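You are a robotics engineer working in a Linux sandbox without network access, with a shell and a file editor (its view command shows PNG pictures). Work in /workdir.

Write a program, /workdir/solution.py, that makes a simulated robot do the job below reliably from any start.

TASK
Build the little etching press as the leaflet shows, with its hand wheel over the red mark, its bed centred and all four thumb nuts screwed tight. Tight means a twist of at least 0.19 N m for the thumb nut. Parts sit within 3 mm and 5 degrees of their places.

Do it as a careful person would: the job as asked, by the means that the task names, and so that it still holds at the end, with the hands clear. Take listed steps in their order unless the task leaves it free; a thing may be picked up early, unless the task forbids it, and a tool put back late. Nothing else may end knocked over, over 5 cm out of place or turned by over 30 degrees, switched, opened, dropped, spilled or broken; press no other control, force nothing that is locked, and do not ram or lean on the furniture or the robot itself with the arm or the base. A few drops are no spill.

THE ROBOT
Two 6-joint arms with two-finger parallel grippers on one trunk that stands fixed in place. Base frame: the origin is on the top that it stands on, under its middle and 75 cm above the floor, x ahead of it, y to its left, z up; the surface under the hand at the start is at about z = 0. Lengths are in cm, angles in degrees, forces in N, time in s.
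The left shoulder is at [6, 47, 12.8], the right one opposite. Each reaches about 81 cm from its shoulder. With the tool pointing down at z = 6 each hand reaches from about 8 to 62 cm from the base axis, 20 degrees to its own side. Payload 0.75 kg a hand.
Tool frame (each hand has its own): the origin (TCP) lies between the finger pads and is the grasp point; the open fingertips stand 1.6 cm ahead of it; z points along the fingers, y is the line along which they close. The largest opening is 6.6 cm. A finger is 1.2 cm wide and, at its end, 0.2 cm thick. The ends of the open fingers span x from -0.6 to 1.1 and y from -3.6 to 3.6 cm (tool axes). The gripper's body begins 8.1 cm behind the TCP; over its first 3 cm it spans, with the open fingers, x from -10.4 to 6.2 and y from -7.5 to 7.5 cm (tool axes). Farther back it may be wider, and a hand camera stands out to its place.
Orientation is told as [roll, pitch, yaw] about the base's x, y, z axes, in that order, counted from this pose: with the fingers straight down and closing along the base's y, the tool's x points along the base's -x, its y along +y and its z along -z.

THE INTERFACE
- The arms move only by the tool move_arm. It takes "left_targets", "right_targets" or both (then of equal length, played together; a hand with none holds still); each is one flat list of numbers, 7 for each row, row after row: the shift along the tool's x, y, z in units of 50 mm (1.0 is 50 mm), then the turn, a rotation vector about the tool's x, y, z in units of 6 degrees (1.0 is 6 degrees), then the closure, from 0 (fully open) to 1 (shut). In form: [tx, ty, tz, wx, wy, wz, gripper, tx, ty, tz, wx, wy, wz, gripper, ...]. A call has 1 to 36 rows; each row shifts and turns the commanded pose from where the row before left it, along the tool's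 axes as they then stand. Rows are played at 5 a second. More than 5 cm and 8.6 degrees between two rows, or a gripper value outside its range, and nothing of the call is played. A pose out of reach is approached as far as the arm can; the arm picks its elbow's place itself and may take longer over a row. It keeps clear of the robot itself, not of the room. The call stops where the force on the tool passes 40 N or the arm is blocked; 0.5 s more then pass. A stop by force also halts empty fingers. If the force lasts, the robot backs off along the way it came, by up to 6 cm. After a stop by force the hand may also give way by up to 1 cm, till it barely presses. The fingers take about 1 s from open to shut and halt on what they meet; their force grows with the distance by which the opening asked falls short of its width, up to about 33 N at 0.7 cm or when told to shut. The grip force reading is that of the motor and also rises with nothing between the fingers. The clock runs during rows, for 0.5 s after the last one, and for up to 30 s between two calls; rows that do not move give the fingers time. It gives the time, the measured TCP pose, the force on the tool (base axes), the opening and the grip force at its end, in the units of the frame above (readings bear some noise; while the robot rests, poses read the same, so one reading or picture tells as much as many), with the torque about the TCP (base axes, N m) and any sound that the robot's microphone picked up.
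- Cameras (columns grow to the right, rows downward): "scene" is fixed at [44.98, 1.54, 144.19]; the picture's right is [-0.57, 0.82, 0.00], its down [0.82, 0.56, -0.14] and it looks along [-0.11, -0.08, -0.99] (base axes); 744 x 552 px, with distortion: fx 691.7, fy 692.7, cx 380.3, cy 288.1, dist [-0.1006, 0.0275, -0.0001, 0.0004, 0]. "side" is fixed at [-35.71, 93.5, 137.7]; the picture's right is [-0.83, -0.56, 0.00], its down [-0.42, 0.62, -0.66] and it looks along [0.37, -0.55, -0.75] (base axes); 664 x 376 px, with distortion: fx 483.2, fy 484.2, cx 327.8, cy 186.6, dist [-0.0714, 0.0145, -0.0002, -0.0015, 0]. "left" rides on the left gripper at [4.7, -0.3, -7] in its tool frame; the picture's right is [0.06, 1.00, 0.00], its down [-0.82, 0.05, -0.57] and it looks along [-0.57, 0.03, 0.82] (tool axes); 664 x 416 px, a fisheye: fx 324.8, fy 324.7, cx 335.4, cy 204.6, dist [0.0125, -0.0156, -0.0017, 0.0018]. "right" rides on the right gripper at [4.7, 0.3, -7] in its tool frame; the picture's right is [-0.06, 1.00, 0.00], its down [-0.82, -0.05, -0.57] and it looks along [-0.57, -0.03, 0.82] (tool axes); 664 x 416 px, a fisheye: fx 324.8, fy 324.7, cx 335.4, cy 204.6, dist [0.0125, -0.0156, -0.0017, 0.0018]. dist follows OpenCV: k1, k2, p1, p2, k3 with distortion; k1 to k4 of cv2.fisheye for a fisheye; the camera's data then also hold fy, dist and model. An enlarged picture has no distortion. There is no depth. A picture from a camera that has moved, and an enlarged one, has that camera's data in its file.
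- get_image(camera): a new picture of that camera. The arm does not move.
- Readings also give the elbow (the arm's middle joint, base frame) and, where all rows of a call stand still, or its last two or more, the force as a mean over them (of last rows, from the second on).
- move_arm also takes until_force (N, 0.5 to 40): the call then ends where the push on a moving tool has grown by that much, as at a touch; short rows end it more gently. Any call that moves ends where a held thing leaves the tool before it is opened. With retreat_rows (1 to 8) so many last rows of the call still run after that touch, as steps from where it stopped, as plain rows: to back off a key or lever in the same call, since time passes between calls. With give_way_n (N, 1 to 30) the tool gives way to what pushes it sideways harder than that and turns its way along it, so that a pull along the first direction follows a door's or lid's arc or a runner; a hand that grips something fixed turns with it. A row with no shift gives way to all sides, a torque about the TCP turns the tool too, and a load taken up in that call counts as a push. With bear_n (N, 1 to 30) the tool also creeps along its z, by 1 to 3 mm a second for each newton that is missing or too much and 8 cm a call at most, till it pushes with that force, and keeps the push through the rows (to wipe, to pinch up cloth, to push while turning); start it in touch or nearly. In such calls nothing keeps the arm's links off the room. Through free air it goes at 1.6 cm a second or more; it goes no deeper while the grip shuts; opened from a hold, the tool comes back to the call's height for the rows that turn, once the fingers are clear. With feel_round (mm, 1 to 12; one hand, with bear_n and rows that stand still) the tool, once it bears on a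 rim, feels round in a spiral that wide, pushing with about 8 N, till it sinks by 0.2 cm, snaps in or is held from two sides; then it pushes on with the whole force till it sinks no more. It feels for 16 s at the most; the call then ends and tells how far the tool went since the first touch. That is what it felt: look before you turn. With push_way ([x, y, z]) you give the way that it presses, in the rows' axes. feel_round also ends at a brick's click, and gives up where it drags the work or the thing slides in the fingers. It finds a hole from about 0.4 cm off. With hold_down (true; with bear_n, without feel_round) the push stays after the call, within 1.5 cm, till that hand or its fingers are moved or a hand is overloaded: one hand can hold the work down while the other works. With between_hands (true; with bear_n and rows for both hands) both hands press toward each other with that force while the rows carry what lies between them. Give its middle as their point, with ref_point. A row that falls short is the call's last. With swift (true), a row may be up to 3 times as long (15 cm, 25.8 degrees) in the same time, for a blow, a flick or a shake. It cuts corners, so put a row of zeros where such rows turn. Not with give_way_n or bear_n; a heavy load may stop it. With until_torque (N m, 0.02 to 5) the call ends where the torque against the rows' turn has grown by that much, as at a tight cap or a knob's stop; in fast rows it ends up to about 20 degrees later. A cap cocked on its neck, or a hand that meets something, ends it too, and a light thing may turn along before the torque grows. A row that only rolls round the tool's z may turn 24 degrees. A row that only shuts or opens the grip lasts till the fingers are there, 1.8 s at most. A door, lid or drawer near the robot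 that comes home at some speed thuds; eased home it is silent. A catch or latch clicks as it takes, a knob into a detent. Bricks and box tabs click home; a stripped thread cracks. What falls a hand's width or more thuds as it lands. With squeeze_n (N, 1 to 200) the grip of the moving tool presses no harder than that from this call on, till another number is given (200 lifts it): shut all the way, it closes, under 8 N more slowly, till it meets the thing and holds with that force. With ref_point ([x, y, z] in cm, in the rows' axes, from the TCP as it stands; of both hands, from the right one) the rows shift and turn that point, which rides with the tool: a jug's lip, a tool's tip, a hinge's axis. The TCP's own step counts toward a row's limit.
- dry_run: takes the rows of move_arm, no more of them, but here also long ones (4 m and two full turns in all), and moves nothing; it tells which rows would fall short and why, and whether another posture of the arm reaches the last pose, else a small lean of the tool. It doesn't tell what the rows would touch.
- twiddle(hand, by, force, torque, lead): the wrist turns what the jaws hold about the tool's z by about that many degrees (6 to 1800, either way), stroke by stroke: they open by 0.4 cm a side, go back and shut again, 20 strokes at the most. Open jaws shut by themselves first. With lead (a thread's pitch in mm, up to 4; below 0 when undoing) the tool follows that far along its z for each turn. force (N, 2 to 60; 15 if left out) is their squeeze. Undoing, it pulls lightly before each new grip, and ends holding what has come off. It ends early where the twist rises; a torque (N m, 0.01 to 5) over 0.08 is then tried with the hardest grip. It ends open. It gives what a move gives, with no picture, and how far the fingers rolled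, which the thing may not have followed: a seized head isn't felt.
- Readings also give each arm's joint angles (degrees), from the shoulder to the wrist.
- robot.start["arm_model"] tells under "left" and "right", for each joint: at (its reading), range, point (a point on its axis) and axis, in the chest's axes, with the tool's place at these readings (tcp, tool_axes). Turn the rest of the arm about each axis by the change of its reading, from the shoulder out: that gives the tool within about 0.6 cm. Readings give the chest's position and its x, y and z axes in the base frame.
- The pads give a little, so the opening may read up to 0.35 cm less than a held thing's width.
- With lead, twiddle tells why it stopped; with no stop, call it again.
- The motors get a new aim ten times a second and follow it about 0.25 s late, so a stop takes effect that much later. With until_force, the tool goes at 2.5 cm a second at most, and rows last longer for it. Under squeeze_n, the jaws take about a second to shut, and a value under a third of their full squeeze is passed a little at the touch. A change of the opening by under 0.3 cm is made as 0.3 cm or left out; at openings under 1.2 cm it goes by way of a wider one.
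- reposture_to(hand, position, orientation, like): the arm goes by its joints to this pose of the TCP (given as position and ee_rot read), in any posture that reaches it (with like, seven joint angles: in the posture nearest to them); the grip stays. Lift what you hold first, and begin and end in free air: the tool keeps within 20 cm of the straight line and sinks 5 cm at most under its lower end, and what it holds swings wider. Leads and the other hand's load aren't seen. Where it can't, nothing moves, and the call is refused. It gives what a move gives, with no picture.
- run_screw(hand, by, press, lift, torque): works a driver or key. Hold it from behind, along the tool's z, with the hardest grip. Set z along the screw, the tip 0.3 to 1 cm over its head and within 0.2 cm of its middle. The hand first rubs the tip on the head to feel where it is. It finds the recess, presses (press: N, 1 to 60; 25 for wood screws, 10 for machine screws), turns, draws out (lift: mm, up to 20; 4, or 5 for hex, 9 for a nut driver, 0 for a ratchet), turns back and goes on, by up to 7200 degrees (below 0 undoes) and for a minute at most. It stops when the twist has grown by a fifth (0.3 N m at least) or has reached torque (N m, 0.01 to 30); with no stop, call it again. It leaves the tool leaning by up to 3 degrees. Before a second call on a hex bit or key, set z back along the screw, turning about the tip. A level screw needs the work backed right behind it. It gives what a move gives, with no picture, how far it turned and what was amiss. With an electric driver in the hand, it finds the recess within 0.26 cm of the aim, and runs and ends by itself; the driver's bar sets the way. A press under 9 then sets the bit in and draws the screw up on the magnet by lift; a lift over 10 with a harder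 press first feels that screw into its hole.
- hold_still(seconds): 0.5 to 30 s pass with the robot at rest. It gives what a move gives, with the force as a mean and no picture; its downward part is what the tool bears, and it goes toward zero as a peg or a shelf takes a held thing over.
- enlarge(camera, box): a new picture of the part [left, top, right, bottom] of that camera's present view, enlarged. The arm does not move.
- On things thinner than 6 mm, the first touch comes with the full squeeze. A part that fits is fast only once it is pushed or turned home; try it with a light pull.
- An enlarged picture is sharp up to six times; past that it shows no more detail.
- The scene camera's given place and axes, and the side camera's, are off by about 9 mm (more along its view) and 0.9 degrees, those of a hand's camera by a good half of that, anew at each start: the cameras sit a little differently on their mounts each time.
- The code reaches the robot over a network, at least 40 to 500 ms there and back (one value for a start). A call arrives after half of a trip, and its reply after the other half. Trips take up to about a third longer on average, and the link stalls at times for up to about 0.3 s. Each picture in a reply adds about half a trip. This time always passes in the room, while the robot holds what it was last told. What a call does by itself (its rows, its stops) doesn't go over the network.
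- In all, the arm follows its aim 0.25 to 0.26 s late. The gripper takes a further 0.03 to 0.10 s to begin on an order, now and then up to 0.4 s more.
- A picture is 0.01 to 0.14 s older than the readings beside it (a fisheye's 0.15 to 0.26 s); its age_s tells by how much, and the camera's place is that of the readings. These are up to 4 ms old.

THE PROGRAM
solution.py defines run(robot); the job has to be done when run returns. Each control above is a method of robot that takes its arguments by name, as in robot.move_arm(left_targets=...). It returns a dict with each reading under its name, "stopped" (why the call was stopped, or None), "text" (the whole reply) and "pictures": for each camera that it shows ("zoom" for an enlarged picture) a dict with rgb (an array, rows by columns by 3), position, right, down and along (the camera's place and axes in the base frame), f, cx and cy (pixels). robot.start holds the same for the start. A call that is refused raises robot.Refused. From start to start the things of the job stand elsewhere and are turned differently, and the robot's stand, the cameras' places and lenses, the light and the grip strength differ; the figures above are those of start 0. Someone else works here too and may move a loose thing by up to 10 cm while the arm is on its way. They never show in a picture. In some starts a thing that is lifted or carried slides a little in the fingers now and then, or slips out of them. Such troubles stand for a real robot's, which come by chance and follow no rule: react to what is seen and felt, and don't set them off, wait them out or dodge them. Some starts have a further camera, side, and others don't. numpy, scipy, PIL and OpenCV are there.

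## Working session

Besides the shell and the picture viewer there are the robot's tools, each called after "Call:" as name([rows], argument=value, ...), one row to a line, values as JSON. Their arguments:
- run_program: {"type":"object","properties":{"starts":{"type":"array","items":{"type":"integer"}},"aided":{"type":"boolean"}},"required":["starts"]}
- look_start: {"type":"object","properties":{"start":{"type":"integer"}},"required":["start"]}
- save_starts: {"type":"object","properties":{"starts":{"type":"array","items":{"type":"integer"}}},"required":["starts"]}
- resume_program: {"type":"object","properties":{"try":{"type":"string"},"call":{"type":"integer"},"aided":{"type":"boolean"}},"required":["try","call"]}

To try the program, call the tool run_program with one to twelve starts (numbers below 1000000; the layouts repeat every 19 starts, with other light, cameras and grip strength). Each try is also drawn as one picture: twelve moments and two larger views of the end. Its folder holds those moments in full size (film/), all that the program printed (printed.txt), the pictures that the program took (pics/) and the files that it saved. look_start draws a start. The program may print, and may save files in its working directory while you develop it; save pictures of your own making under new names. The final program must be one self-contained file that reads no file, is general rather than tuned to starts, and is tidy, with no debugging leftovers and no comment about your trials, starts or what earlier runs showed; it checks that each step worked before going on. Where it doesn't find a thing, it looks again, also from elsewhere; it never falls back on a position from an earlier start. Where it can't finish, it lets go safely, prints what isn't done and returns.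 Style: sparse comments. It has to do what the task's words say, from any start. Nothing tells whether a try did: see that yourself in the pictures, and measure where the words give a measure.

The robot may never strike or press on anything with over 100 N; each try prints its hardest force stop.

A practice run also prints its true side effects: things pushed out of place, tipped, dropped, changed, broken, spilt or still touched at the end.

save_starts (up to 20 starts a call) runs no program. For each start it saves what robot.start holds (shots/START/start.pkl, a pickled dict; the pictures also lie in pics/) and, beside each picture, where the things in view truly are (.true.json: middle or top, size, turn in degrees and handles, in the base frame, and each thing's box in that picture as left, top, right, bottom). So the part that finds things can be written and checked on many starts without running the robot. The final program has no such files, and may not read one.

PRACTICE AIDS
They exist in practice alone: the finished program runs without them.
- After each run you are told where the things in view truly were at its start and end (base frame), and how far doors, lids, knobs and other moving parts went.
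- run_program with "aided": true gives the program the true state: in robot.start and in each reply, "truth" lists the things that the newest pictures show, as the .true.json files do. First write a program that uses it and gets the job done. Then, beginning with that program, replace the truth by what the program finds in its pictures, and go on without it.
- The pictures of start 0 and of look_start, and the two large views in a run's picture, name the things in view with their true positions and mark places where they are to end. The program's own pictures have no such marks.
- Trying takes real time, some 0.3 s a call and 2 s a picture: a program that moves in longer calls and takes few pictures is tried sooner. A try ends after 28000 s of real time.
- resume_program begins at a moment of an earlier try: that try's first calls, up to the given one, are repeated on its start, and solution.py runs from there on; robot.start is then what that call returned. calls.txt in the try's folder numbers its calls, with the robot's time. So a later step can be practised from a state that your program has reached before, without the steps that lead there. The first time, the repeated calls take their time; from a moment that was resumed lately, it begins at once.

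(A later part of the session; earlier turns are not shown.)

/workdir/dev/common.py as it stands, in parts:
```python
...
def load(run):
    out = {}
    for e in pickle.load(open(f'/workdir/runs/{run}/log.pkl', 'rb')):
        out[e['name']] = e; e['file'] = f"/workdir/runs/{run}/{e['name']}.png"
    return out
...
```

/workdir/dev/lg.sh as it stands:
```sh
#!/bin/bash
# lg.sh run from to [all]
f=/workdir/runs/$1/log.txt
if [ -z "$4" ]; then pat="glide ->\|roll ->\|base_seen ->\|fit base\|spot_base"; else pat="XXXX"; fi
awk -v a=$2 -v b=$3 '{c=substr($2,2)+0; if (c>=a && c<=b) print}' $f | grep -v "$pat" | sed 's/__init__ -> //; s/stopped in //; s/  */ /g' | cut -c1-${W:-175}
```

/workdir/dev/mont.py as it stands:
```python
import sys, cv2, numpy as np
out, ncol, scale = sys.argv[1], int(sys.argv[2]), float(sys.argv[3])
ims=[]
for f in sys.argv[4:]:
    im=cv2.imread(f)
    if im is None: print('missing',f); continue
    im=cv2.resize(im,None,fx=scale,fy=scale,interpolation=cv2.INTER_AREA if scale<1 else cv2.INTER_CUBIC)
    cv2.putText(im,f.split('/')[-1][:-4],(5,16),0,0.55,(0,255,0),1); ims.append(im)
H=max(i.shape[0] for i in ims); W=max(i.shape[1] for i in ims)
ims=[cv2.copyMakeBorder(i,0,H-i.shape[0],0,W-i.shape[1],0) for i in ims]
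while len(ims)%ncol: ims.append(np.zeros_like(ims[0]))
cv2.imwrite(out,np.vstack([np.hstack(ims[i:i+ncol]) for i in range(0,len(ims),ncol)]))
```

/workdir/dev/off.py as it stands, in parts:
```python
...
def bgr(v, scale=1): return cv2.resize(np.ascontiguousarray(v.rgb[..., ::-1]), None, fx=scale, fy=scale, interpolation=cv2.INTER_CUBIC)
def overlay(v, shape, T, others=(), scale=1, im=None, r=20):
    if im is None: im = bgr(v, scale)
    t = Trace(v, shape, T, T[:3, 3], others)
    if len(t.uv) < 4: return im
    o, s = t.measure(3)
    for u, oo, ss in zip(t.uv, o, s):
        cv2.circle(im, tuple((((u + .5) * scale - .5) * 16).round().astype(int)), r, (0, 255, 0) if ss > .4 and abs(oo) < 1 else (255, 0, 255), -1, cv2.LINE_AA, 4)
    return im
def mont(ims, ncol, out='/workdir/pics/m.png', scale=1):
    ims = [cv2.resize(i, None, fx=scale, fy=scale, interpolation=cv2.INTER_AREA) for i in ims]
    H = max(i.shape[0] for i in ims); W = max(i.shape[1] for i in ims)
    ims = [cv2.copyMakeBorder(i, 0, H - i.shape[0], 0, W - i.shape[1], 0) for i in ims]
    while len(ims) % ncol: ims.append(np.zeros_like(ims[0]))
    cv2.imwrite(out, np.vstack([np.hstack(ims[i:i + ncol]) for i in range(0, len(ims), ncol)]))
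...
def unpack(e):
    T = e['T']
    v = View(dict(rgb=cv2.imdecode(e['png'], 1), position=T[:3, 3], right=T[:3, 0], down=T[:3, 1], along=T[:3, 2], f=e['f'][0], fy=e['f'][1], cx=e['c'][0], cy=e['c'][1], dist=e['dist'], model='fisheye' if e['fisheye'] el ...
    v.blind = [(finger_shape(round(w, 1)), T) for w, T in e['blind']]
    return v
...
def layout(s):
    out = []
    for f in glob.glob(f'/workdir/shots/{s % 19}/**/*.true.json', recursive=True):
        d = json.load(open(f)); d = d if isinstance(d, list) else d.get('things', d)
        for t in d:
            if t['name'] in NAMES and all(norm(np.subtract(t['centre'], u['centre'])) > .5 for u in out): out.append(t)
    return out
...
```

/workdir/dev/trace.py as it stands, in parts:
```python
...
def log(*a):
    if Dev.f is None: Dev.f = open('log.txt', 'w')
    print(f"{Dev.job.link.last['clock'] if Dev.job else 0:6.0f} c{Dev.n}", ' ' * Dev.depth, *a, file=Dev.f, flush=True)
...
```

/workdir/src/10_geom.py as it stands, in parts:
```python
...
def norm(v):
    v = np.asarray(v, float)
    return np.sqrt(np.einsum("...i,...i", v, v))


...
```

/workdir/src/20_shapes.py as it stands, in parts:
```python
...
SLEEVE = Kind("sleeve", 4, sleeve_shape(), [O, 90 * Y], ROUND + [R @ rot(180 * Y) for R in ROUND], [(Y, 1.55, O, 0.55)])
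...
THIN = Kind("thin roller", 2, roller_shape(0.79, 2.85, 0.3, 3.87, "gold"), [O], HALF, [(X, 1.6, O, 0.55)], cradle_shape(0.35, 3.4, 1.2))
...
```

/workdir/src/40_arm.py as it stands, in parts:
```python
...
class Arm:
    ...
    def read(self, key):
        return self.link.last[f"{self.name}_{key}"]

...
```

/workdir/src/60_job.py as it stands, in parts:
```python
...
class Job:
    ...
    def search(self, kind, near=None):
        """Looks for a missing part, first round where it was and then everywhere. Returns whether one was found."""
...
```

```bash
cd /workdir && dev/lg.sh 017_start17 181 192 all | cut -c1-220; echo; dev/lg.sh 017_start17 326 420 | head -70
```

```text
 334 c181 fit bearing block 0.76 n241 d[ 0.07 -0. 0.01 -0.26 -0.61 -0.29] all 0.76
 334 c181 inspect -> True held [0.46 0. 0.61] w1.76
 334 c181 fit base 0.69 n259 d[-0.02 -0.02 0.03 -0.02 0.09 0.04] all 0.69
 334 c181 base_seen -> [-0.01 -0.02 0.03 -0.02 0.09 0.04]
 334 c181 plan 3.3 left (32.4,-1.4,3.5) l8 e31 r1.30 o2.7
 334 c181 insert left (32.4,-1.4,3.5) l8 e31 r1.30 o2.7
 336 c182 glide -> z14.80 miss [ 0.22 0.13 0.1 -0.06 -0.27 0.62] F[-1.3 0.5 -1.5]
 336 c183 glide -> z14.80 miss [-0.1 -0.01 0.09 0.06 0.02 -0.17] F[ 3.5 -5. 0.2]
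 337 c184 glide -> z14.80 miss [-0.19 0.01 -0.43 0.49 0.49 -0.49] F[ 0.3 0.9 -2.5]
 338 c185 glide -> z14.80 miss [ 0.04 -0.11 0.42 -0.67 -0.41 0.22] F[ 0.1 2.3 -0.9]
 339 c186 glide -> z14.80 miss [-0.11 0.2 -0.37 0.99 0.33 0.08] F[ 1.4 -2.5 -0.7]
 340 c187 glide -> z14.80 miss [ 0.09 -0.21 0.28 -0.56 -0.22 -0.37] F[-0.3 -0.4 -0.7]
 341 c188 glide -> z14.80 miss [-0.02 -0.01 0.19 -0.31 0.16 0.47] F[-1.8 4.2 -2.7]
 343 c189 glide -> z13.45 miss [ 0.03 0.07 -0.41 0.26 0.11 -0.09] F[ 3.5 -6.5 1.1]
 346 c190 STOP move_arm row 11 (left hand): the force on the tool passed its limit at 46 N (the readings are from after the stop); the commanded pose is now the me []
 346 c190 glide RAISED Stopped('row 11 (left hand): the force on the tool passed its limit at 46 N (the readings are from after the stop); the commanded pose is now the measur
 346 c190 insert RAISED Stopped('row 11 (left hand): the force on the tool passed its limit at 46 N (the readings are from after the stop); the commanded pose is now the measu
 346 c190 back_off BACK left
 348 c192 plan 5.8 left (32.4,-1.4,3.5) l8 e31 r1.30 o2.7

 579 c331 fit thin roller 0.61 n175 d[-0. 0.07 -0.19 -0.24 -0. -0.02] all 0.61 0.54 0.61 0.54
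 579 c331 refind -> [14.13 0.09 0.64] yaw0 tilt0.5
 579 c331 plan 0.9 right (14.1,0.1,0.6) l9 e80 r0.00 o3.2 | right (39.9,-6.3,5.0) l9 e47 r0.10 o2.5
 579 c331 pick right (14.1,0.1,0.6) l9 e80 r0.00 o3.2
 588 c337 pick -> ok w1.47
 588 c337 plan 0.8 right (39.9,-6.3,5.0) l9 e47 r0.10 o2.5
 593 c341 fit thin roller 0.61 n131 d[-0.01 -0.06 0.08 0.37 0.02 0.02] all 0.61
 593 c341 inspect -> True held [0.31 0.01 1.01] w1.47
 593 c341 plan 0.4 right (39.9,-6.3,5.0) l9 e46 r0.10 o2.5
 593 c341 insert right (39.9,-6.3,5.0) l9 e46 r0.10 o2.5
 600 c345 insert -> in
 606 c351 fit thin roller 0.72 n106 d[-0.02 -0.3 -0.21 -0.59 -0. -0.44] all 0.46 0.71 0.72 0.69 0.59 0.26
 606 c351 check_seat -> NOT SEATED [-0.02 -0.3 0.39]
 606 c351 plan 0.5 right (39.9,-6.6,5.4) l8 e47 r0.00 o3.2 | right (39.9,-6.3,5.0) l9 e47 r0.10 o2.5
 610 c356 fit thin roller 0.68 n121 d[-0.04 0.13 -0.07 -3.48 0.02 0.05] all 0.68 0.43
 610 c356 refind -> [39.88 -6.5 5.33] yaw-0 tilt4.1
 610 c356 plan 0.5 right (39.9,-6.5,5.3) l5 e42 r0.00 o3.2 | right (39.9,-6.3,5.0) l9 e47 r0.10 o2.5
 610 c356 pick right (39.9,-6.5,5.3) l5 e42 r0.00 o3.2
 621 c362 pick -> ok w1.47
 621 c362 plan 0.4 right (39.9,-6.3,5.0) l9 e47 r0.10 o2.5
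 623 c366 fit thin roller 0.64 n129 d[-0.02 0.08 -0.26 3.4 -0.02 -0.34] all 0.64
 623 c366 inspect -> True held [0.16 0.02 1.17] w1.47
 623 c366 plan 0.3 right (39.9,-6.3,5.0) l5 e42 r0.10 o2.5
 623 c366 insert right (39.9,-6.3,5.0) l5 e42 r0.10 o2.5
 629 c369 insert -> in
 635 c375 fit thin roller 0.67 n121 d[-0.03 -0.09 -0.3 -4.89 -0.03 -0.48] all 0.55 0.62 0.67 0.62 0.42 0.30
 635 c375 check_seat -> NOT SEATED [-0.03 -0.09 0.3 ]
 635 c375 plan 0.6 right (39.9,-6.4,5.3) l4 e40 r0.00 o3.2 | right (39.9,-6.3,5.0) l9 e47 r0.10 o2.5
 640 c380 fit thin roller 0.64 n133 d[-0.02 0.04 0.01 -0.17 0. 0.02] all 0.64 0.46
 640 c380 refind -> [39.88 -6.39 5.31] yaw-0 tilt5.1
 640 c380 plan 0.6 right (39.9,-6.4,5.3) l4 e40 r0.00 o3.2 | right (39.9,-6.3,5.0) l9 e47 r0.10 o2.5
 640 c380 pick right (39.9,-6.4,5.3) l4 e40 r0.00 o3.2
 649 c385 pick -> ok w1.47
 649 c385 plan 0.4 right (39.9,-6.3,5.0) l9 e47 r0.10 o2.5
 651 c389 fit thin roller 0.61 n129 d[-0.02 -0.03 -0.26 3.97 -0.03 -0.17] all 0.61
 651 c389 inspect -> True held [0.29 0.02 1.12] w1.47
 651 c389 plan 0.3 right (39.9,-6.3,5.0) l5 e41 r0.10 o2.5
 651 c389 insert right (39.9,-6.3,5.0) l5 e41 r0.10 o2.5
 657 c392 insert -> in
 663 c398 fit thin roller 0.62 n127 d[-0.02 -0.07 -0.29 -4.76 -0.03 -0.78] all 0.52 0.61 0.62 0.59 0.53 0.30
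 663 c398 check_seat -> NOT SEATED [-0.02 -0.07 0.31]
 663 c398 plan 0.6 right (39.9,-6.4,5.3) l4 e40 r0.00 o3.2 | right (39.9,-6.3,5.0) l9 e47 r0.10 o2.5
 668 c403 fit thin roller 0.65 n133 d[-0.05 0.02 0.02 -0.35 0.02 0.31] all 0.65 0.46
 668 c403 refind -> [39.87 -6.38 5.33] yaw-0 tilt5.1
 668 c403 plan 0.6 right (39.9,-6.4,5.3) l4 e40 r0.00 o3.2 | right (39.9,-6.3,5.0) l9 e47 r0.10 o2.5
 668 c403 pick right (39.9,-6.4,5.3) l4 e40 r0.00 o3.2
 678 c408 pick -> ok w1.47
 678 c408 plan 0.4 right (39.9,-6.3,5.0) l9 e48 r0.10 o2.5
 680 c412 fit thin roller 0.60 n127 d[-0.02 0.06 -0.29 4.31 -0.04 0.43] all 0.60
 680 c412 inspect -> True held [0.29 0.02 1.03] w1.47
 680 c412 plan 0.3 right (39.9,-6.3,5.0) l5 e42 r0.10 o2.5
 680 c412 insert right (39.9,-6.3,5.0) l5 e42 r0.10 o2.5
 689 c419 insert -> in
```

```bash
cd /workdir && cat > /tmp/a.py <<'E'
exec(open('/workdir/dev/off.py').read())
ims=[]
for n in ('0351','0375'):
    d=pickle.load(open(f'/workdir/runs/017_start17/v{n}_check_seat.pkl','rb'))
    v=unpack(d['views'][1]); ims.append(bgr(v))
    f=[f for f in d['fits'] if f['kind']=='thin roller'][0]
    ims.append(overlay(v,THIN.shape,f['T']))
mont(ims,2,scale=0.8)
E
python3 /tmp/a.py; dev/lg.sh 017_start17 342 346 all | cut -c1-200
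```

```text
 596 c342 glide -> z8.18 miss [-0.03 -0.07 -0. -0.24 -0.18 0.02] F[0.1 0.7 1.3]
 597 c343 glide -> z8.18 miss [ 0. 0.05 -0.03 0.28 0.3 -0.31] F[3.7 3.5 0. ]
 598 c344 glide -> z6.83 miss [ 0.03 -0.06 0.03 0.37 0. -0.13] F[ 0.1 -0.4 0.9]
 600 c345 glide -> z6.13 miss [ 0.02 0.05 0.07 -0.23 -0.17 0.36] F[-0.1 1.5 1. ]
 600 c345 insert -> in
```

View /workdir/pics/m.png

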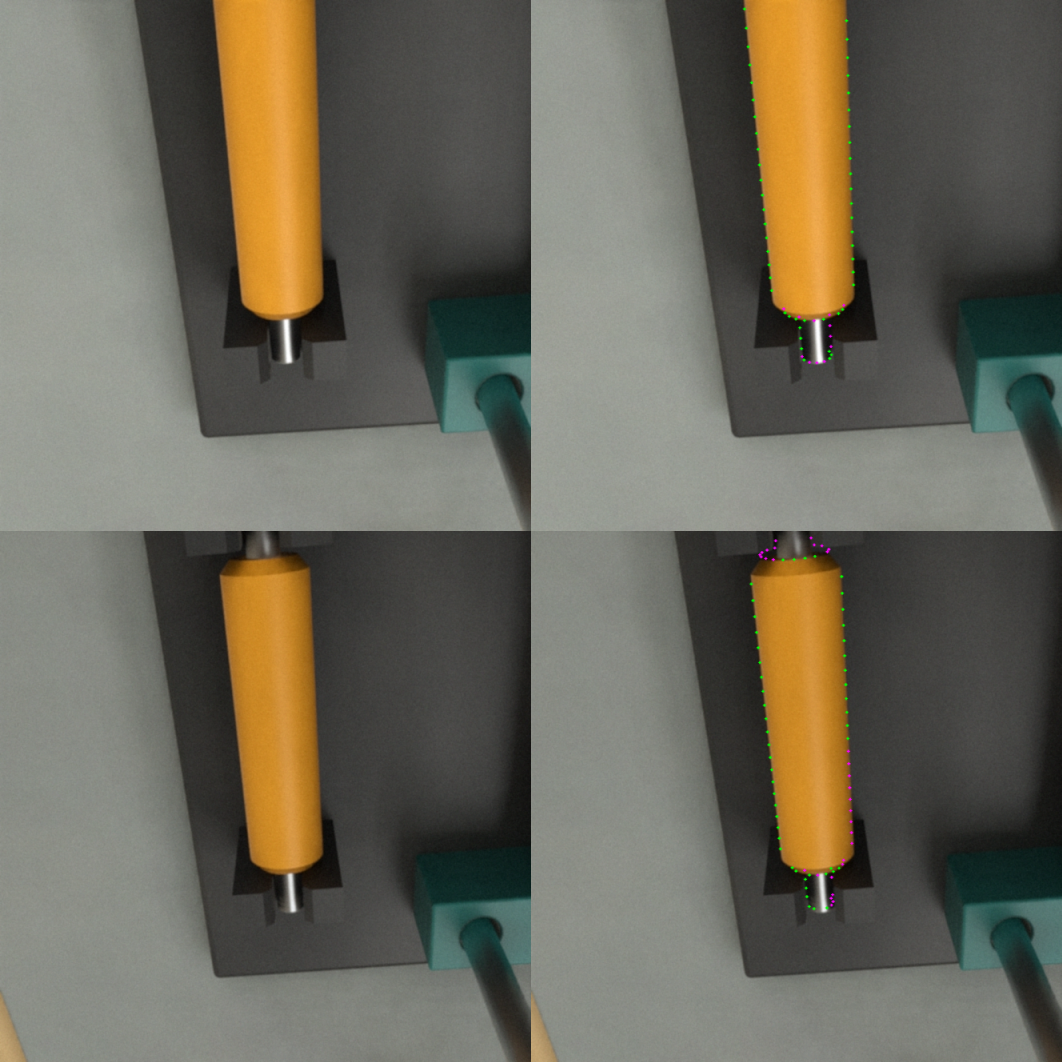

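```bash
cd /workdir && cat > dev/ins.py <<'E'
import sys, re, glob, collections
import numpy as np
rows = collections.defaultdict(list)
for f in [f for p in sys.argv[1:] for f in sorted(glob.glob(f'/workdir/runs/{p}/log.txt'))]:
    L = open(f).read().split('\n'); kind = None; cur = None
    for l in L:
        m = re.search(r'======== (.*?) \[(.*?)\]', l)
        if m: kind = m.group(1)[:6] + ' z' + m.group(2).split()[-1]
        m = re.search(r' c(\d+) +insert (left|right) .* l(\d+) e(\d+) r(\S+)', l)
        if m: cur = dict(run=f.split('/')[-2][2:].replace('_start', '_'), c=m.group(1), arm=m.group(2)[0], l=int(m.group(3)), e=int(m.group(4)), r=m.group(5), g=[], res='?'); rows[kind].append(cur); on = True; continue
        if cur is None: continue
        m = re.search(r'glide -> z(\S+) miss \[(.*?)\] F\[(.*?)\]', l)
        if m and on: cur['g'].append((float(m.group(1)), np.array(m.group(2).split(), float), np.array(m.group(3).split(), float)))
        if 'insert ->' in l or 'insert RAISED' in l: on = False; cur['res'] = l.split()[-1] if '->' in l else 'STOP'
        if 'check_seat ->' in l: cur['res'] += ' NOT' if 'NOT' in l else ''
for k, R in rows.items():
    print('==', k, len(R))
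    for c in sorted(R, key=lambda c: c['e']):
        z0 = c['g'][0][0] if c['g'] else 0; n = sum(abs(g[0] - z0) < .01 for g in c['g']); last = c['g'][-1] if c['g'] else (0, np.zeros(6), np.zeros(3))
        if c['res'] != 'in' or n > 8 or abs(last[1][2]) > .3 or np.linalg.norm(last[2]) > 9 or c['e'] < 36:
            print(f"  {c['run']} c{c['c']} {c['arm']} l{c['l']} e{c['e']} r{c['r']} n{n} dz{last[1][2]:.2f} F{np.linalg.norm(last[2]):.0f} {c['res']}")
E
python3 dev/ins.py '017*' '011*' '012*' '013*'
```

```text
== bearin z1.5 25
  7_1 c166 l l9 e30 r1.30 n1 dz-0.04 F1 in
  7_17 c181 l l8 e31 r1.30 n7 dz-0.41 F7 STOP
  7_0 c146 l l8 e33 r1.30 n1 dz0.06 F10 in
  7_4 c148 l l9 e33 r1.30 n2 dz-0.89 F1 in
  1_0 c108 l l9 e33 r1.30 n2 dz-0.36 F1 in
  7_13 c118 r l18 e53 r1.30 n5 dz-0.19 F10 in
== lower  z2.3 21
  7_6 c190 l l9 e40 r0.10 n8 dz-0.19 F1 in NOT
  7_9 c170 l l10 e40 r0.10 n5 dz0.04 F0 in NOT
  1_0 c339 r l6 e51 r0.10 n2 dz-0.02 F1 in NOT
  7_1 c291 r l0 e54 r0.10 n2 dz-0.05 F1 in NOT
  1_0 c382 r l3 e54 r0.10 n5 dz-0.06 F0 in NOT
  1_0 c360 r l2 e55 r0.10 n2 dz0.05 F2 in NOT
  1_0 c187 r l2 e57 r0.10 n9 dz0.09 F2 in NOT
  1_0 c259 r l2 e58 r0.10 n1 dz-0.25 F5 in NOT
  1_0 c215 r l4 e59 r0.10 n3 dz-0.22 F5 in NOT
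  1_0 c238 r l4 e59 r0.10 n2 dz-0.17 F1 in NOT
  1_0 c282 r l4 e59 r0.10 n3 dz-0.05 F3 in NOT
  1_0 c331 r l4 e59 r0.10 n2 dz0.02 F3 BLOCKED
  1_0 c306 r l4 e60 r0.10 n6 dz0.05 F3 in NOT
== thin r z3. 37
  1_3 c196 l l15 e29 r0.10 n10 dz-0.18 F3 in
  7_13 c228 l l7 e30 r0.10 n3 dz-0.13 F2 in NOT
  7_13 c278 r l2 e32 r0.10 n1 dz-0.17 F7 in
  7_4 c221 l l7 e32 r0.10 n5 dz-0.18 F3 in
  1_13 c199 l l8 e32 r0.10 n2 dz-0.09 F1 in
  7_0 c223 l l8 e33 r0.10 n2 dz-0.08 F6 in
  7_13 c255 r l2 e33 r0.10 n1 dz-0.13 F6 in NOT
  7_17 c297 l l9 e34 r0.10 n1 dz-0.12 F1 in
  7_2 c276 l l17 e34 r0.10 n5 dz-0.05 F5 in
  7_0 c269 r l1 e37 r0.10 n3 dz-0.11 F2 in NOT
  7_17 c440 r l4 e40 r0.10 n3 dz-0.06 F2 in NOT
  7_17 c546 r l5 e40 r0.10 n5 dz-0.14 F3 in NOT
  1_17 c248 r l2 e40 r0.10 n1 dz0.04 F7 in NOT
  1_17 c268 r l2 e40 r0.10 n4 dz-0.12 F4 in NOT
  7_17 c389 r l5 e41 r0.10 n1 dz-0.08 F3 in NOT
  7_17 c465 r l4 e41 r0.10 n2 dz-0.02 F3 in NOT
  7_17 c489 r l5 e41 r0.10 n10 dz-0.14 F3 in NOT
  7_17 c521 r l5 e41 r0.10 n2 dz-0.01 F4 in NOT
  7_17 c573 r l5 e41 r0.10 n1 dz-0.04 F5 in NOT
  1_17 c316 r l2 e41 r0.10 n2 dz-0.15 F3 in NOT
  1_17 c337 r l2 e41 r0.10 n6 dz-0.11 F6 in NOT
  7_17 c366 r l5 e42 r0.10 n1 dz-0.06 F1 in NOT
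  7_17 c412 r l5 e42 r0.10 n5 dz-0.07 F1 in NOT
  7_0 c294 r l4 e43 r0.10 n7 dz-0.08 F10 in
  1_17 c227 r l5 e45 r0.10 n1 dz-0.15 F3 in NOT
  1_17 c294 r l5 e45 r0.10 n2 dz-0.09 F6 in NOT
  7_17 c341 r l9 e46 r0.10 n2 dz0.07 F2 in NOT
  7_17 c596 r l10 e49 r0.10 n2 dz-0.02 F5 in NOT
  1_13 c170 l l1 e49 r0.10 n9 dz-0.02 F2 in
  1_13 c150 l l0 e50 r0.10 n1 dz0.15 F4 in NOT
== sleeve z3.7 29
  7_2 c390 r l20 e45 r0.35 n5 dz-0.33 F3 in
  1_3 c461 r l45 e48 r1.30 n1 dz-3.86 F32 in
  1_3 c344 r l0 e49 r0.35 n1 dz-0.44 F3 in
  1_3 c307 l l18 e63 r0.10 n2 dz0.87 F3 BLOCKED
== bed z4.4 6
  1_3 c481 r l0 e35 r0.35 n7 dz-0.26 F2 in
  7_13 c397 r l0 e47 r0.35 n2 dz-0.15 F5 in NOT
  7_0 c449 r l0 e56 r0.35 n4 dz0.09 F1 in NOT
  7_0 c423 r l0 e57 r0.35 n3 dz0.02 F3 in NOT
== bearin z5.9 6
  1_3 c528 r l1 e53 r0.10 n10 dz-3.31 F34 in NOT
== top ro z6.7 2
== bridge z7.9 4
  7_13 c553 l l18 e26 r0.90 n5 dz-0.01 F2 in
  7_13 c580 l l0 e54 r0.90 n2 dz-0.05 F4 in NOT
== thumb  z9.25 1
  1_3 c743 r l6 e52 r0.35 n3 dz-0.07 F2 STOP
```

```bash
cd /workdir && W=200 dev/lg.sh 017_start17 596 2000 | grep -v "pick ->\|insert ->\|survey ->\|put_down\|fit thin" | head -90; cat runs/017_start17/printed.txt | head; ls runs/017_start17 | grep -v "^v0\|^ck" | head -40
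```

```text
 903 c596 inspect -> True held [0.08 0.02 1.13] w1.47
 903 c596 plan 0.4 right (39.9,-6.3,5.0) l10 e49 r0.10 o2.5
 903 c596 insert right (39.9,-6.3,5.0) l10 e49 r0.10 o2.5
 916 c606 check_seat -> NOT SEATED [-0.05 -0.2 0.41]
 916 c606 plan 0.5 right (39.9,-6.5,5.4) l9 e48 r0.00 o3.2 | right (39.9,-6.3,5.0) l9 e47 r0.10 o2.5
 920 c611 refind -> [39.85 -6.51 5.44] yaw0 tilt0.6
 920 c611 plan 0.5 right (39.8,-6.5,5.4) l10 e48 r0.00 o3.2 | right (39.9,-6.3,5.0) l9 e47 r0.10 o2.5
 920 c611 pick right (39.8,-6.5,5.4) l10 e48 r0.00 o3.2
 930 c616 plan 0.4 right (39.9,-6.3,5.0) l9 e47 r0.10 o2.5
 932 c620 inspect -> True held [0.18 0.03 1.3 ] w1.47
 932 c620 plan 0.4 right (39.9,-6.3,5.0) l10 e48 r0.10 o2.5
 932 c620 insert right (39.9,-6.3,5.0) l10 e48 r0.10 o2.5
 944 c629 check_seat -> SEATED [ 0. -0. 0.]
 944 c629 fill ======== sleeve [-3. -5. 3.7] cpu76 MB293
 944 c629 plan 1.3 right (50.9,-29.4,0.7) l0 e66 r0.00 o3.2 | right (29.4,-11.4,5.7) l0 e73 r0.35 o2.5
 954 c634 search SEARCH sleeve [ 50.92 -29.43 0. ]
 966 c641 find sleeve next 0.63
 1016 c669 find sleeve next 0.45 | 0.43 [30.16 24.56 1.46] yaw-0 tilt0.2
 1016 c669 fit sleeve 0.36 n103 d[-0. 0.25 -0.17 -4.6 -0.06 2.16] all 0.24 0.24 0.10 0.08 0.36 0.23 0.21 0.21
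 1016 c669 refind -> [ 50.92 -29.43 0.7 ] yaw0 tilt0.0
 1016 c669 plan 1.3 right (23.1,-32.0,1.5) l0 e125 r0.00 o3.2 | right (29.4,-11.4,5.7) l0 e73 r0.35 o2.5
 1029 c674 fit sleeve 0.60 n132 d[ 0.05 -0.04 -0.06 0.17 0.15 0. ] all 0.60 0.59 0.60 0.59 0.59 0.59 0.60 0.59 0.20 0.26 0.21 0.25 0.21
 1029 c674 refind -> [ 23.19 -32.06 1.45] yaw-0 tilt0.2
 1029 c674 plan 0.9 right (23.2,-32.1,1.4) l0 e125 r0.00 o3.2 | right (29.4,-11.4,5.7) l0 e73 r0.35 o2.5
 1029 c674 pick right (23.2,-32.1,1.4) l0 e125 r0.00 o3.2
 1038 c679 plan 0.9 right (29.4,-11.4,5.7) l0 e74 r0.10 o2.5
 1047 c683 fit sleeve 0.59 n104 d[ 0.04 -0.02 0.05 -0.73 0.09 0. ] all 0.59
 1047 c683 inspect -> True held [0.43 0.02 0.94] w1.47
 1047 c683 plan 0.6 right (29.4,-11.4,5.7) l0 e75 r0.10 o2.5
 1047 c683 insert right (29.4,-11.4,5.7) l0 e75 r0.10 o2.5
 1064 c697 fit sleeve 0.67 n69 d[ 0.04 -0.04 -0. -0.02 0.12 -0. ] all 0.67
 1064 c697 check_seat -> SEATED [0. 0. 0.]
 1064 c697 fill ======== sleeve [-3. 5. 3.7] cpu86 MB293
 1064 c697 plan 2.0 right (19.8,-38.2,0.7) l9 e131 r0.05 o3.2 | right (29.4,-1.4,5.7) l9 e51 r0.10 o2.5
 1076 c702 search SEARCH sleeve [ 19.84 -38.17 0. ]
 1089 c709 find sleeve next 0.40 | 0.36 [ 19.82 -38.75 0.95] yaw88 tilt88.0
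 1089 c709 fit sleeve 0.36 n111 d[ 0.18 -0.12 -0.24 -3.51 0.1 -4.32] all 0.22 0.21 0.19 0.17 0.36 0.24 0.20 0.11
 1089 c709 refind -> [ 19.84 -38.17 0.7 ] yaw-0 tilt0.0
 1089 c709 plan 2.7 left (30.2,24.6,1.5) l0 e105 r0.00 o3.2 | left (29.4,-1.4,5.7) l0 e32 r0.35 o2.5
 1106 c715 search SEARCH sleeve [30.16 24.56 0. ]
 1117 c722 find sleeve next 0.65 | 0.58 [ 50.88 -29.29 0.71] yaw-0 tilt0.0
 1117 c722 fit sleeve 0.28 n96 d[-0.61 1.85 -0.04 -2.44 -0.85 -0.01] all 0.08 0.13 0.28 0.27 0.17 0.16 0.15 0.12
 1117 c722 refind -> [30.16 24.56 1.46] yaw-0 tilt0.2
 1117 c722 plan 1.3 right (50.9,-29.3,0.7) l0 e66 r0.00 o3.2 | right (29.4,-1.4,5.7) l0 e45 r0.35 o2.5
 1131 c728 search SEARCH sleeve [ 50.88 -29.29 0. ]
 1144 c735 find sleeve next 0.86 | 0.49 [53.82 14.86 0.8 ] yaw-151 tilt90.0
 1144 c735 fit sleeve 0.36 n107 d[ 0.17 0.1 -0.2 -5.42 -0.06 2.21] all 0.24 0.23 0.08 0.08 0.36 0.24 0.31 0.17 0.16
 1144 c735 refind -> [ 50.88 -29.29 0.71] yaw-0 tilt0.0
 1144 c735 plan 10.7 right (19.8,-38.8,1.0) l52 e108 r0.00 o2.5 | right (29.4,-1.4,5.7) l36 e67 r0.10 o2.5
 1152 c740 fit sleeve 0.62 n110 d[-0. -0.02 -0.01 0. 0.03 -0.1 ] all 0.28 0.24 0.29 0.24 0.29 0.51 0.18 0.62 0.62 0.42 0.41 0.61 0.62
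 1152 c740 refind -> [ 19.89 -38.21 0.79] yaw-179 tilt90.0
 1152 c740 plan 11.6 right (19.9,-38.2,0.8) l45 e107 r0.10 o3.2 | right (29.4,-1.4,5.7) l45 e71 r0.10 o2.5
 1168 c746 fit sleeve 0.59 n146 d[ 0.01 -0.08 -0.07 -0.01 -0.08 0.23] all 0.59 0.55 0.21 0.31 0.27 0.27 0.28 0.32 0.34 0.36 0.35 0.32 0.31
 1168 c746 refind -> [ 19.9 -38.29 0.72] yaw-7 tilt89.9
 1168 c746 plan 11.2 right (19.9,-38.3,0.7) l45 e107 r0.10 o3.2 | right (29.4,-1.4,5.7) l45 e71 r0.10 o2.5
 1168 c746 pick right (19.9,-38.3,0.7) l45 e107 r0.10 o3.2
 1178 c751 plan 7.1 right (29.4,-1.4,5.7) l45 e71 r0.10 o2.5
 1185 c755 fit sleeve 0.66 n98 d[ 0. -0.02 0.01 0.16 0.76 -0.03] all 0.66
 1185 c755 inspect -> True held [0.45 0.02 1.13] w1.39
 1185 c755 plan 7.0 right (29.4,-1.4,5.7) l46 e71 r0.10 o2.5
 1185 c755 insert right (29.4,-1.4,5.7) l46 e71 r0.10 o2.5
 1198 c764 fit sleeve 0.65 n72 d[-0.04 0. -0. 0.05 -0.1 0. ] all 0.65
 1198 c764 check_seat -> SEATED [-0. 0. 0.]
 1198 c764 fill ======== sleeve [ 3. -5. 3.7] cpu104 MB293
 1198 c764 plan 13.8 left (53.8,14.9,0.8) l54 e107 r0.46 o3.2 | left (35.4,-11.3,5.7) l36 e43 r0.90 o2.5
 1216 c770 search SEARCH sleeve [53.82 14.86 0. ]
 1224 c774 find sleeve next 0.44 | 0.36 [53.52 13.93 0.8 ] yaw-161 tilt90.0
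 1224 c774 fit sleeve 0.40 n107 d[ 0.21 -0.02 0.33 -6.77 0.51 -11.71] all 0.22 0.24 0.23 0.24 0.20 0.22 0.40 0.24
 1224 c774 refind -> [53.82 14.86 0.8 ] yaw-151 tilt90.0
 1224 c774 plan 11.3 left (53.5,13.9,0.8) l54 e89 r0.09 o3.2 | left (35.4,-11.3,5.7) l36 e43 r0.90 o2.5
 1234 c779 search SEARCH sleeve [53.52 13.93 0. ]
 1243 c783 find sleeve next 0.45 | 0.40 [53.63 13.94 0.92] yaw-92 tilt91.6
 1243 c783 fit sleeve 0.23 n156 d[ 0.62 0.03 -0.03 1.66 0.94 0.01] all 0.19 0.23 0.17 0.15 0.21 0.17 0.23
 1243 c783 refind -> [53.52 13.93 0.8 ] yaw-161 tilt90.0
 1243 c783 plan 15.3 left (53.6,13.9,0.9) l11 e38 r0.00 o3.2 | left (10.0,9.0,0.8) l9 e103 r0.00 o2.5 | right (10.0,9.0,0.8) l54 e88 r0.09 o2.5 | right (35.4,-11.3,5.7) l36 e45 r0.10 o2.5
 1254 c788 search SEARCH sleeve [53.63 13.94 0. ]
 1264 c795 find sleeve next 0.70 | 0.36 [48.85 53.8 0.81] yaw142 tilt90.0
 1264 c795 fit sleeve 0.39 n101 d[ 0.13 0.22 -0.06 1.3 -4.03 7.97] all 0.32 0.25 0.21 0.19 0.19 0.39 0.32 0.36 0.35 0.30 0.27
 1264 c795 refind -> [53.63 13.94 0.92] yaw-92 tilt91.6
 1264 c795 plan inf 
 1264 c795 plan 2.5 right (19.1,-43.8,0.8) l9 e135 r0.00 o3.2 | right (35.4,-11.3,5.7) l9 e55 r0.10 o2.5
 1275 c801 fit sleeve 0.66 n114 d[-0.1 -0.01 -0.2 -0.3 -2.16 -0. ] all 0.66 0.63 0.66 0.63 0.66 0.63 0.10 0.24 0.23 0.28 0.26
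 1275 c801 refind -> [ 19.04 -43.79 0.6 ] yaw0 tilt2.2
 1275 c801 plan 2.8 right (19.0,-43.8,0.6) l16 e131 r0.10 o3.2 | right (35.4,-11.3,5.7) l18 e77 r0.10 o2.5
 1275 c801 pick right (19.0,-43.8,0.6) l16 e131 r0.10 o3.2
 1284 c806 plan 2.0 right (35.4,-11.3,5.7) l18 e49 r0.10 o2.5
 1288 c810 fit sleeve 0.52 n95 d[-0.03 0.02 0.08 0.75 1.59 -0. ] all 0.52
 1288 c810 inspect -> True held [0.42 0.02 1.05] w1.47
 1288 c810 plan 1.4 right (35.4,-11.3,5.7) l16 e49 r0.10 o2.5
 1288 c810 insert right (35.4,-11.3,5.7) l16 e49 r0.10 o2.5
Not finished: no way was found to bring a sleeve to its place. Not in place: sleeve, bed, bearing block, bearing block, top roller, bridge bar, bridge bar, thumb nut, thumb nut, thumb nut, thumb nut. Nuts not tight: 4.
calls.txt
chart0099.jpg
chart0111.jpg
chart0641.jpg
chart0669.jpg
chart0709.jpg
chart0722.jpg
chart0735.jpg
chart0774.jpg
chart0783.jpg
chart0795.jpg
chart0830.jpg
chart0842.jpg
film
film.png
log.txt
pics
printed.txt
solution.py
```

```bash
cd /workdir && cat > /tmp/a.py <<'E'
exec(open('/workdir/dev/off.py').read())
ims=[]
for n in ('0669','0709','0722','0774'):
    d=pickle.load(open(f'/workdir/runs/017_start17/v{n}_refind.pkl','rb'))
    v=unpack(d['views'][-1]); im=bgr(v)
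    f=[f for f in d['fits'] if f['kind']=='sleeve'][0]
    im=overlay(v,SLEEVE.shape,f['T'],im=im); print(len(d['views']), f['T'][:3,3], f['start'][:3,3], v.T[:3,3])
    ims.append(im)
mont(ims,2,scale=0.7)
E
python3 /tmp/a.py; python3 - <<'E'
exec(open('/workdir/dev/off.py').read())
for t in layout(17):
    if 'sleeve' in t['name'] or 'nut' in t['name']: print(t['name'], t['centre'], t.get('tilt'))
E
```

```text
2 [ 51.12 -29.35   0.63] [ 51.12 -29.6    0.8 ] [ 47.4  -29.14  13.48]
2 [ 19.94 -38.36   0.56] [ 19.76 -38.24   0.8 ] [ 18.17 -38.07  14.11]
2 [29.87 26.65  1.46] [30.48 24.8   1.5 ] [28.24 29.07 15.21]
2 [53.73 13.9   1.13] [53.52 13.92  0.8 ] [36.89 18.93  7.36]
spacer sleeve [23.4, -32.2, 1.5] 0
spacer sleeve [51.2, -29.5, 0.7] 90
spacer sleeve [19.2, -43.9, 0.7] 0
spacer sleeve [20.1, -38.4, 0.7] 90
thumb nut [18.1, -15.7, 0.9] 0
```

View /workdir/pics/m.png

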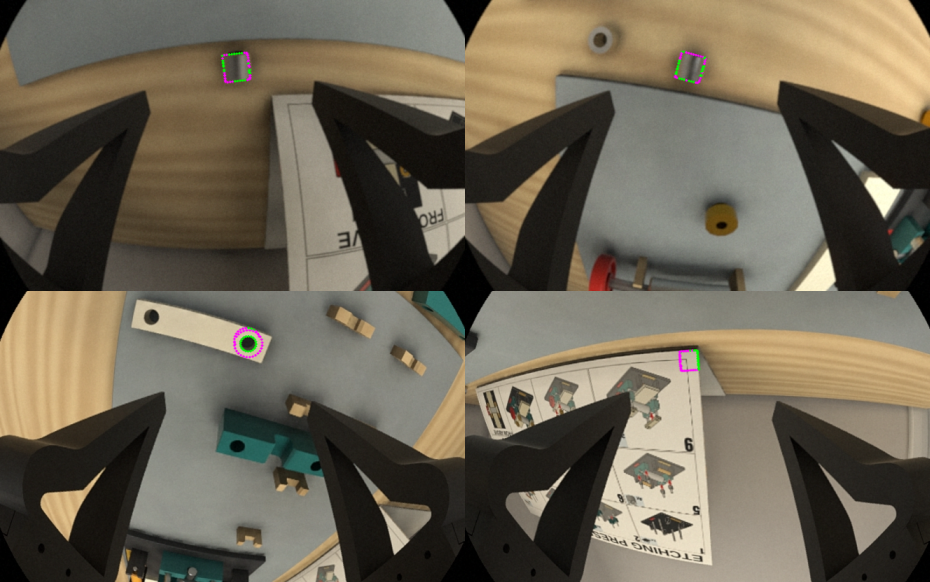

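```bash
cd /workdir && ls shots | tr '\n' ' '; ls shots/3 shots/3/pics; python3 - <<'E'
import json,glob
for s in range(19):
    f=glob.glob(f'/workdir/shots/{s}/pics/*scene.json')
    if f:
        d=json.load(open(f[0])); print(s,d['position'],d['along'],d['f'],d.get('width'),d.get('height'), len(glob.glob(f'/workdir/shots/{s}/pics/*side.png')))
E
python3 dev/mont.py pics/m.png 3 0.55 shots/{1,2,5,9,13,17}/pics/000_scene.png
```

```text
0 1 10 11 12 13 14 15 16 17 18 2 3 4 5 6 7 8 9 shots/3:
pics
start.pkl

shots/3/pics:
000_left.json
000_left.png
000_left.true.json
000_right.json
000_right.png
000_right.true.json
000_scene.json
000_scene.png
000_scene.true.json
000_side.json
000_side.png
000_side.true.json
0 [44.98, 1.54, 144.19] [-0.1136, -0.0784, -0.9904] 691.7 None None 1
1 [-9.01, 99.53, 90.88] [0.2907, -0.7323, -0.6159] 691.7 None None 1
2 [-22.12, -36.32, 89.71] [0.4725, 0.3281, -0.818] 621.1 None None 1
3 [-32.81, 88.16, 90.39] [0.462, -0.6446, -0.6092] 691.7 None None 1
4 [-2.7, 44.23, 85.65] [0.3437, -0.5108, -0.788] 527.3 None None 1
5 [9.29, -0.09, 109.01] [0.186, -0.0812, -0.9792] 651.5 None None 1
6 [0.47, 14.0, 110.52] [0.2867, -0.1321, -0.9489] 649.2 None None 1
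7 [-26.86, 68.8, 117.01] [0.4157, -0.4743, -0.7761] 691.7 None None 1
8 [-4.91, 22.32, 108.34] [0.3444, -0.2811, -0.8958] 664.1 None None 1
9 [-26.05, 86.67, 106.94] [0.4027, -0.5912, -0.6987] 691.7 None None 1
10 [57.69, 108.26, 95.71] [-0.2528, -0.719, -0.6474] 691.7 None None 1
11 [9.35, 0.47, 112.14] [0.2186, -0.0951, -0.9712] 650.1 None None 1
12 [7.55, 6.15, 108.93] [0.1759, -0.0808, -0.9811] 659.9 None None 1
13 [-21.05, 101.6, 88.35] [0.3068, -0.7311, -0.6094] 691.7 None None 1
14 [-16.7, 52.23, 89.88] [0.3864, -0.5728, -0.7229] 643.0 None None 1
15 [-3.99, 58.13, 85.61] [0.2706, -0.5266, -0.8059] 577.4 None None 1
16 [-35.1, 58.95, 71.63] [0.6069, -0.5583, -0.5656] 621.9 None None 1
17 [-18.74, 86.93, 91.8] [0.398, -0.6572, -0.6401] 691.7 None None 1
18 [18.44, 78.06, 119.01] [0.0563, -0.5637, -0.8241] 668.8 None None 1
```

View /workdir/pics/m.png

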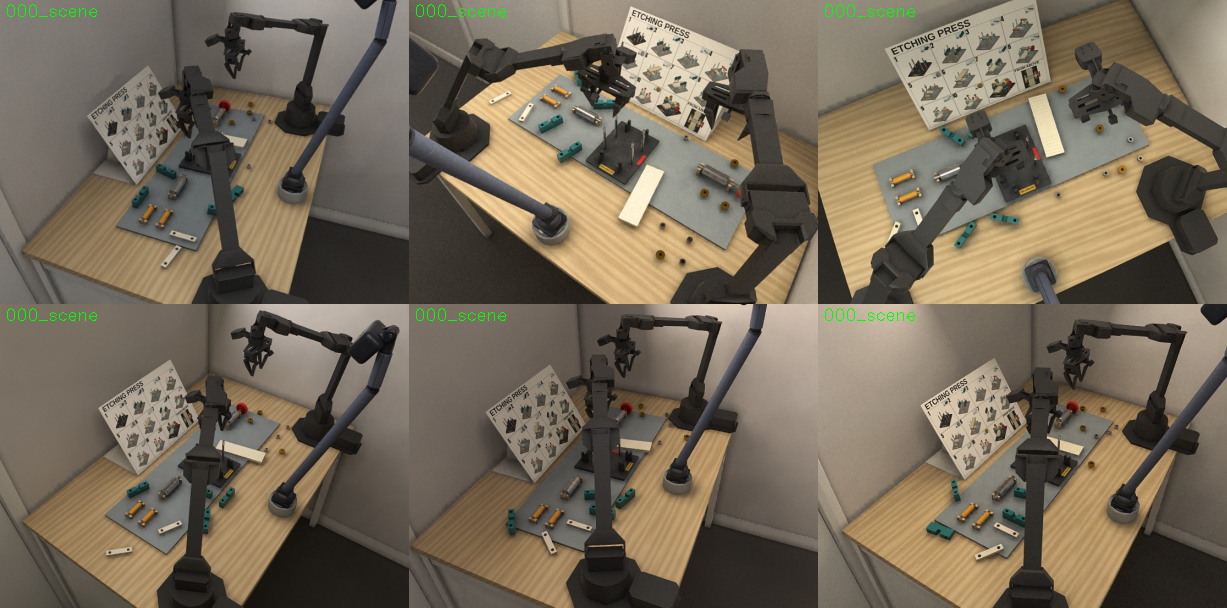

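```bash
cd /workdir && W=190 dev/lg.sh 017_start1 0 2000 | grep -v "pick ->\|insert ->\|survey ->\|put_down\|fit \|inspect\| pick \| insert " | head -60
```

```text
 12 c8 rebase REBASE [33.22 -5.24 2.2 ] yaw-1 tilt1.8
 48 c26 calibrate -> right 7 views x [ 0. 0.46 0.18 -0.04 1.14 -1.1 -0. -0. -0. 0.01 -0.46 -0.27 -0.13 -0.48 0.37 0.58 0.31 0. 0.01 0.04] B [32.38 -6.47 2. ] yaw-0 tilt0.0
 64 c38 go RAISED Stopped('no free way')
 64 c38 back_off BACK right
 82 c46 go RAISED Stopped('no free way')
 82 c46 back_off BACK right
 136 c73 calibrate -> left 7 views x [-0.65 0.54 -0.46 1.71 -0.67 2.04 -0.74 -0.1 -0.15 0.01 -0.31 0.03 -0.33 -0.23 0.63 -0.25 -0.05 0. 0. 0. ] B [32.38 -6.47 2. ] yaw-0 tilt0.0
 145 c79 go RAISED Stopped('no free way')
 145 c79 back_off BACK left
 181 c99 rebase REBASE [32.38 -6.47 2. ] yaw-0 tilt0.0
 181 c99 find top roller next 0.00 | 0.54 [ 39.43 -35. 3.85] yaw0 tilt1.2
 181 c99 find bed next 0.69 | 0.76 [ 32.88 -21.27 1.4 ] yaw-0 tilt0.0
 181 c99 find bearing block next 0.39 | 0.80 [47.38 21.15 2.26] yaw89 tilt1.2 | 0.71 [45.03 6.04 2.15] yaw166 tilt0.5 | 0.69 [19.55 18.15 1.97] yaw13 tilt7.7 | 0.60 [18.21 7.97 0.89] yaw-104
 181 c99 find bridge bar next 0.34 | 0.77 [27.44 39.09 0.46] yaw81 tilt1.6 | 0.69 [26.95 31.46 1.28] yaw-0 tilt0.0
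 181 c99 find thin roller next 0.00 | 0.74 [41.47 26.95 2.01] yaw0 tilt0.0 | 0.73 [35.47 26.96 2.02] yaw-0 tilt0.0
 181 c99 find thumb nut next 0.00 | 0.72 [ 29.82 -53.77 0.73] yaw-2 tilt0.9 | 0.72 [ 32.89 -34.26 1.64] yaw0 tilt0.0 | 0.71 [ 27.99 -44.79 1.56] yaw-0 tilt1.0 | 0.68 [ 48.47 -20.48 1.64] yaw
 181 c99 find lower roller next 0.22 | 0.59 [37.45 12. 2.61] yaw-0 tilt0.0
 181 c99 find sleeve next 0.42 | 0.72 [17.76 -8.84 0.69] yaw-0 tilt0.0 | 0.60 [ 17.84 -42.25 0.7 ] yaw-0 tilt0.0 | 0.59 [ 48.57 -39.92 1.43] yaw-0 tilt1.6 | 0.57 [ 24.66 -40.55 1.44] yaw0 ti
 181 c99 fill ======== bearing block [ 0. -5. 1.5] cpu31 MB272
 181 c99 plan 6.1 left (47.4,21.2,2.3) l1 e65 r0.00 o3.4 | left (12.0,-3.0,1.5) l0 e60 r0.00 o2.7 | right (12.0,-3.0,1.5) l0 e79 r0.00 o2.7 | right (32.4,-11.5,3.5) l0 e69 r0.10 o2.7
 218 c104 refind -> [47.33 21.17 2.33] yaw89 tilt0.3
 218 c104 plan 5.7 left (47.3,21.2,2.3) l0 e64 r0.00 o3.4 | left (12.0,-3.0,1.5) l0 e60 r0.00 o2.7 | right (12.0,-3.0,1.5) l0 e79 r0.00 o2.7 | right (32.4,-11.5,3.5) l0 e69 r0.10 o2.7
 232 c111 plan 5.2 left (12.0,-3.0,1.5) l0 e60 r0.00 o2.7 | right (12.0,-3.0,1.5) l0 e79 r0.00 o2.7 | right (32.4,-11.5,3.5) l0 e69 r0.10 o2.7
 239 c115 plan 5.5 left (12.0,-3.0,1.5) l2 e59 r0.00 o2.7 | right (12.0,-3.0,1.5) l2 e80 r0.00 o2.7 | right (32.4,-11.5,3.5) l2 e70 r0.90 o2.7
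 244 c119 plan 5.5 left (12.0,-3.0,1.5) l3 e59 r0.00 o2.7 | right (12.0,-3.0,1.5) l3 e78 r0.00 o2.7 | right (32.4,-11.5,3.5) l3 e70 r0.90 o2.7
 253 c124 plan 2.1 right (12.0,-3.0,1.5) l0 e78 r0.00 o3.4 | right (32.4,-11.5,3.5) l0 e69 r0.10 o2.7
 265 c130 refind -> [11.99 -2.92 1.51] yaw30 tilt0.2
 265 c130 plan 1.7 right (12.0,-2.9,1.5) l0 e78 r0.00 o3.4 | right (32.4,-11.5,3.5) l0 e69 r0.10 o2.7
 278 c137 plan 2.2 right (32.4,-11.5,3.5) l0 e69 r0.10 o2.7
 286 c141 plan 2.0 right (32.4,-11.5,3.5) l0 e69 r0.10 o2.7
 301 c150 check_seat -> SEATED [0. 0. 0.]
 301 c150 fill ======== bearing block [0. 5. 1.5] cpu40 MB276
 301 c150 plan 3.7 left (19.6,18.1,2.0) l3 e110 r0.00 o3.4 | left (32.4,-1.5,3.5) l9 e30 r1.30 o2.7
 314 c156 refind -> [19.51 18.15 2.12] yaw12 tilt6.9
 314 c156 plan 3.3 left (19.5,18.1,2.1) l3 e109 r0.00 o3.4 | left (32.4,-1.5,3.5) l9 e30 r1.30 o2.7
 327 c162 plan 3.3 left (32.4,-1.5,3.5) l9 e30 r1.30 o2.7
 335 c166 plan 2.9 left (32.4,-1.5,3.5) l9 e30 r1.30 o2.7
 350 c175 check_seat -> SEATED [0. 0. 0.]
 350 c175 fill ======== lower roller [0. 0. 2.3] cpu43 MB281
 350 c175 plan 4.9 left (37.5,12.0,2.6) l0 e68 r0.00 o4.6 | left (12.0,-3.0,1.5) l0 e59 r0.00 o3.9 | right (12.0,-3.0,1.5) l0 e80 r0.00 o3.9 | right (32.4,-6.5,4.3) l0 e56 r0.10 o3.9
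 358 c180 refind -> [37.47 11.99 2.6 ] yaw-0 tilt1.5
 358 c180 plan 4.5 left (37.5,12.0,2.6) l2 e69 r0.00 o4.6 | left (12.0,-3.0,1.5) l0 e59 r0.00 o3.9 | right (12.0,-3.0,1.5) l0 e80 r0.00 o3.9 | right (32.4,-6.5,4.3) l0 e56 r0.10 o3.9
 370 c187 plan 4.5 left (12.0,-3.0,1.5) l0 e59 r0.00 o3.9 | right (12.0,-3.0,1.5) l0 e80 r0.00 o3.9 | right (32.4,-6.5,4.3) l0 e56 r0.10 o3.9
 376 c191 plan 4.5 left (12.0,-3.0,1.5) l1 e59 r0.00 o3.9 | right (12.0,-3.0,1.5) l0 e80 r0.00 o3.9 | right (32.4,-6.5,4.3) l0 e56 r0.10 o3.9
 384 c196 plan 0.9 right (12.0,-3.0,1.4) l0 e79 r0.00 o4.6 | right (32.4,-6.5,4.3) l0 e56 r0.10 o3.9
 396 c202 search SEARCH lower roller [12.03 -3.02 0. ]
 410 c209 find lower roller next 0.38
 410 c209 find lower roller next 0.29 | 0.42 [11.95 -3.03 1.12] yaw30 tilt0.1
 410 c209 refind -> [12.03 -3.02 1.44] yaw30 tilt0.3
 410 c209 plan 0.9 right (11.9,-3.0,1.1) l0 e80 r0.00 o4.6 | right (32.4,-6.5,4.3) l0 e56 r0.10 o3.9
 422 c214 search SEARCH lower roller [11.95 -3.03 0. ]
 437 c221 find lower roller next 0.22
 437 c221 find lower roller next 0.27
 481 c249 find lower roller next 0.23 | 0.43 [12. -3.11 1.77] yaw30 tilt0.0
 481 c249 refind -> [11.95 -3.03 1.12] yaw30 tilt0.1
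 481 c249 plan 0.9 right (12.0,-3.1,1.8) l0 e79 r0.00 o4.6 | right (32.4,-6.5,4.3) l0 e56 r0.10 o3.9
 491 c254 search SEARCH lower roller [12. -3.11 0. ]
 493 c255 go RAISED Stopped('no free way')
 493 c255 back_off BACK right
 509 c261 find lower roller next 0.31
```

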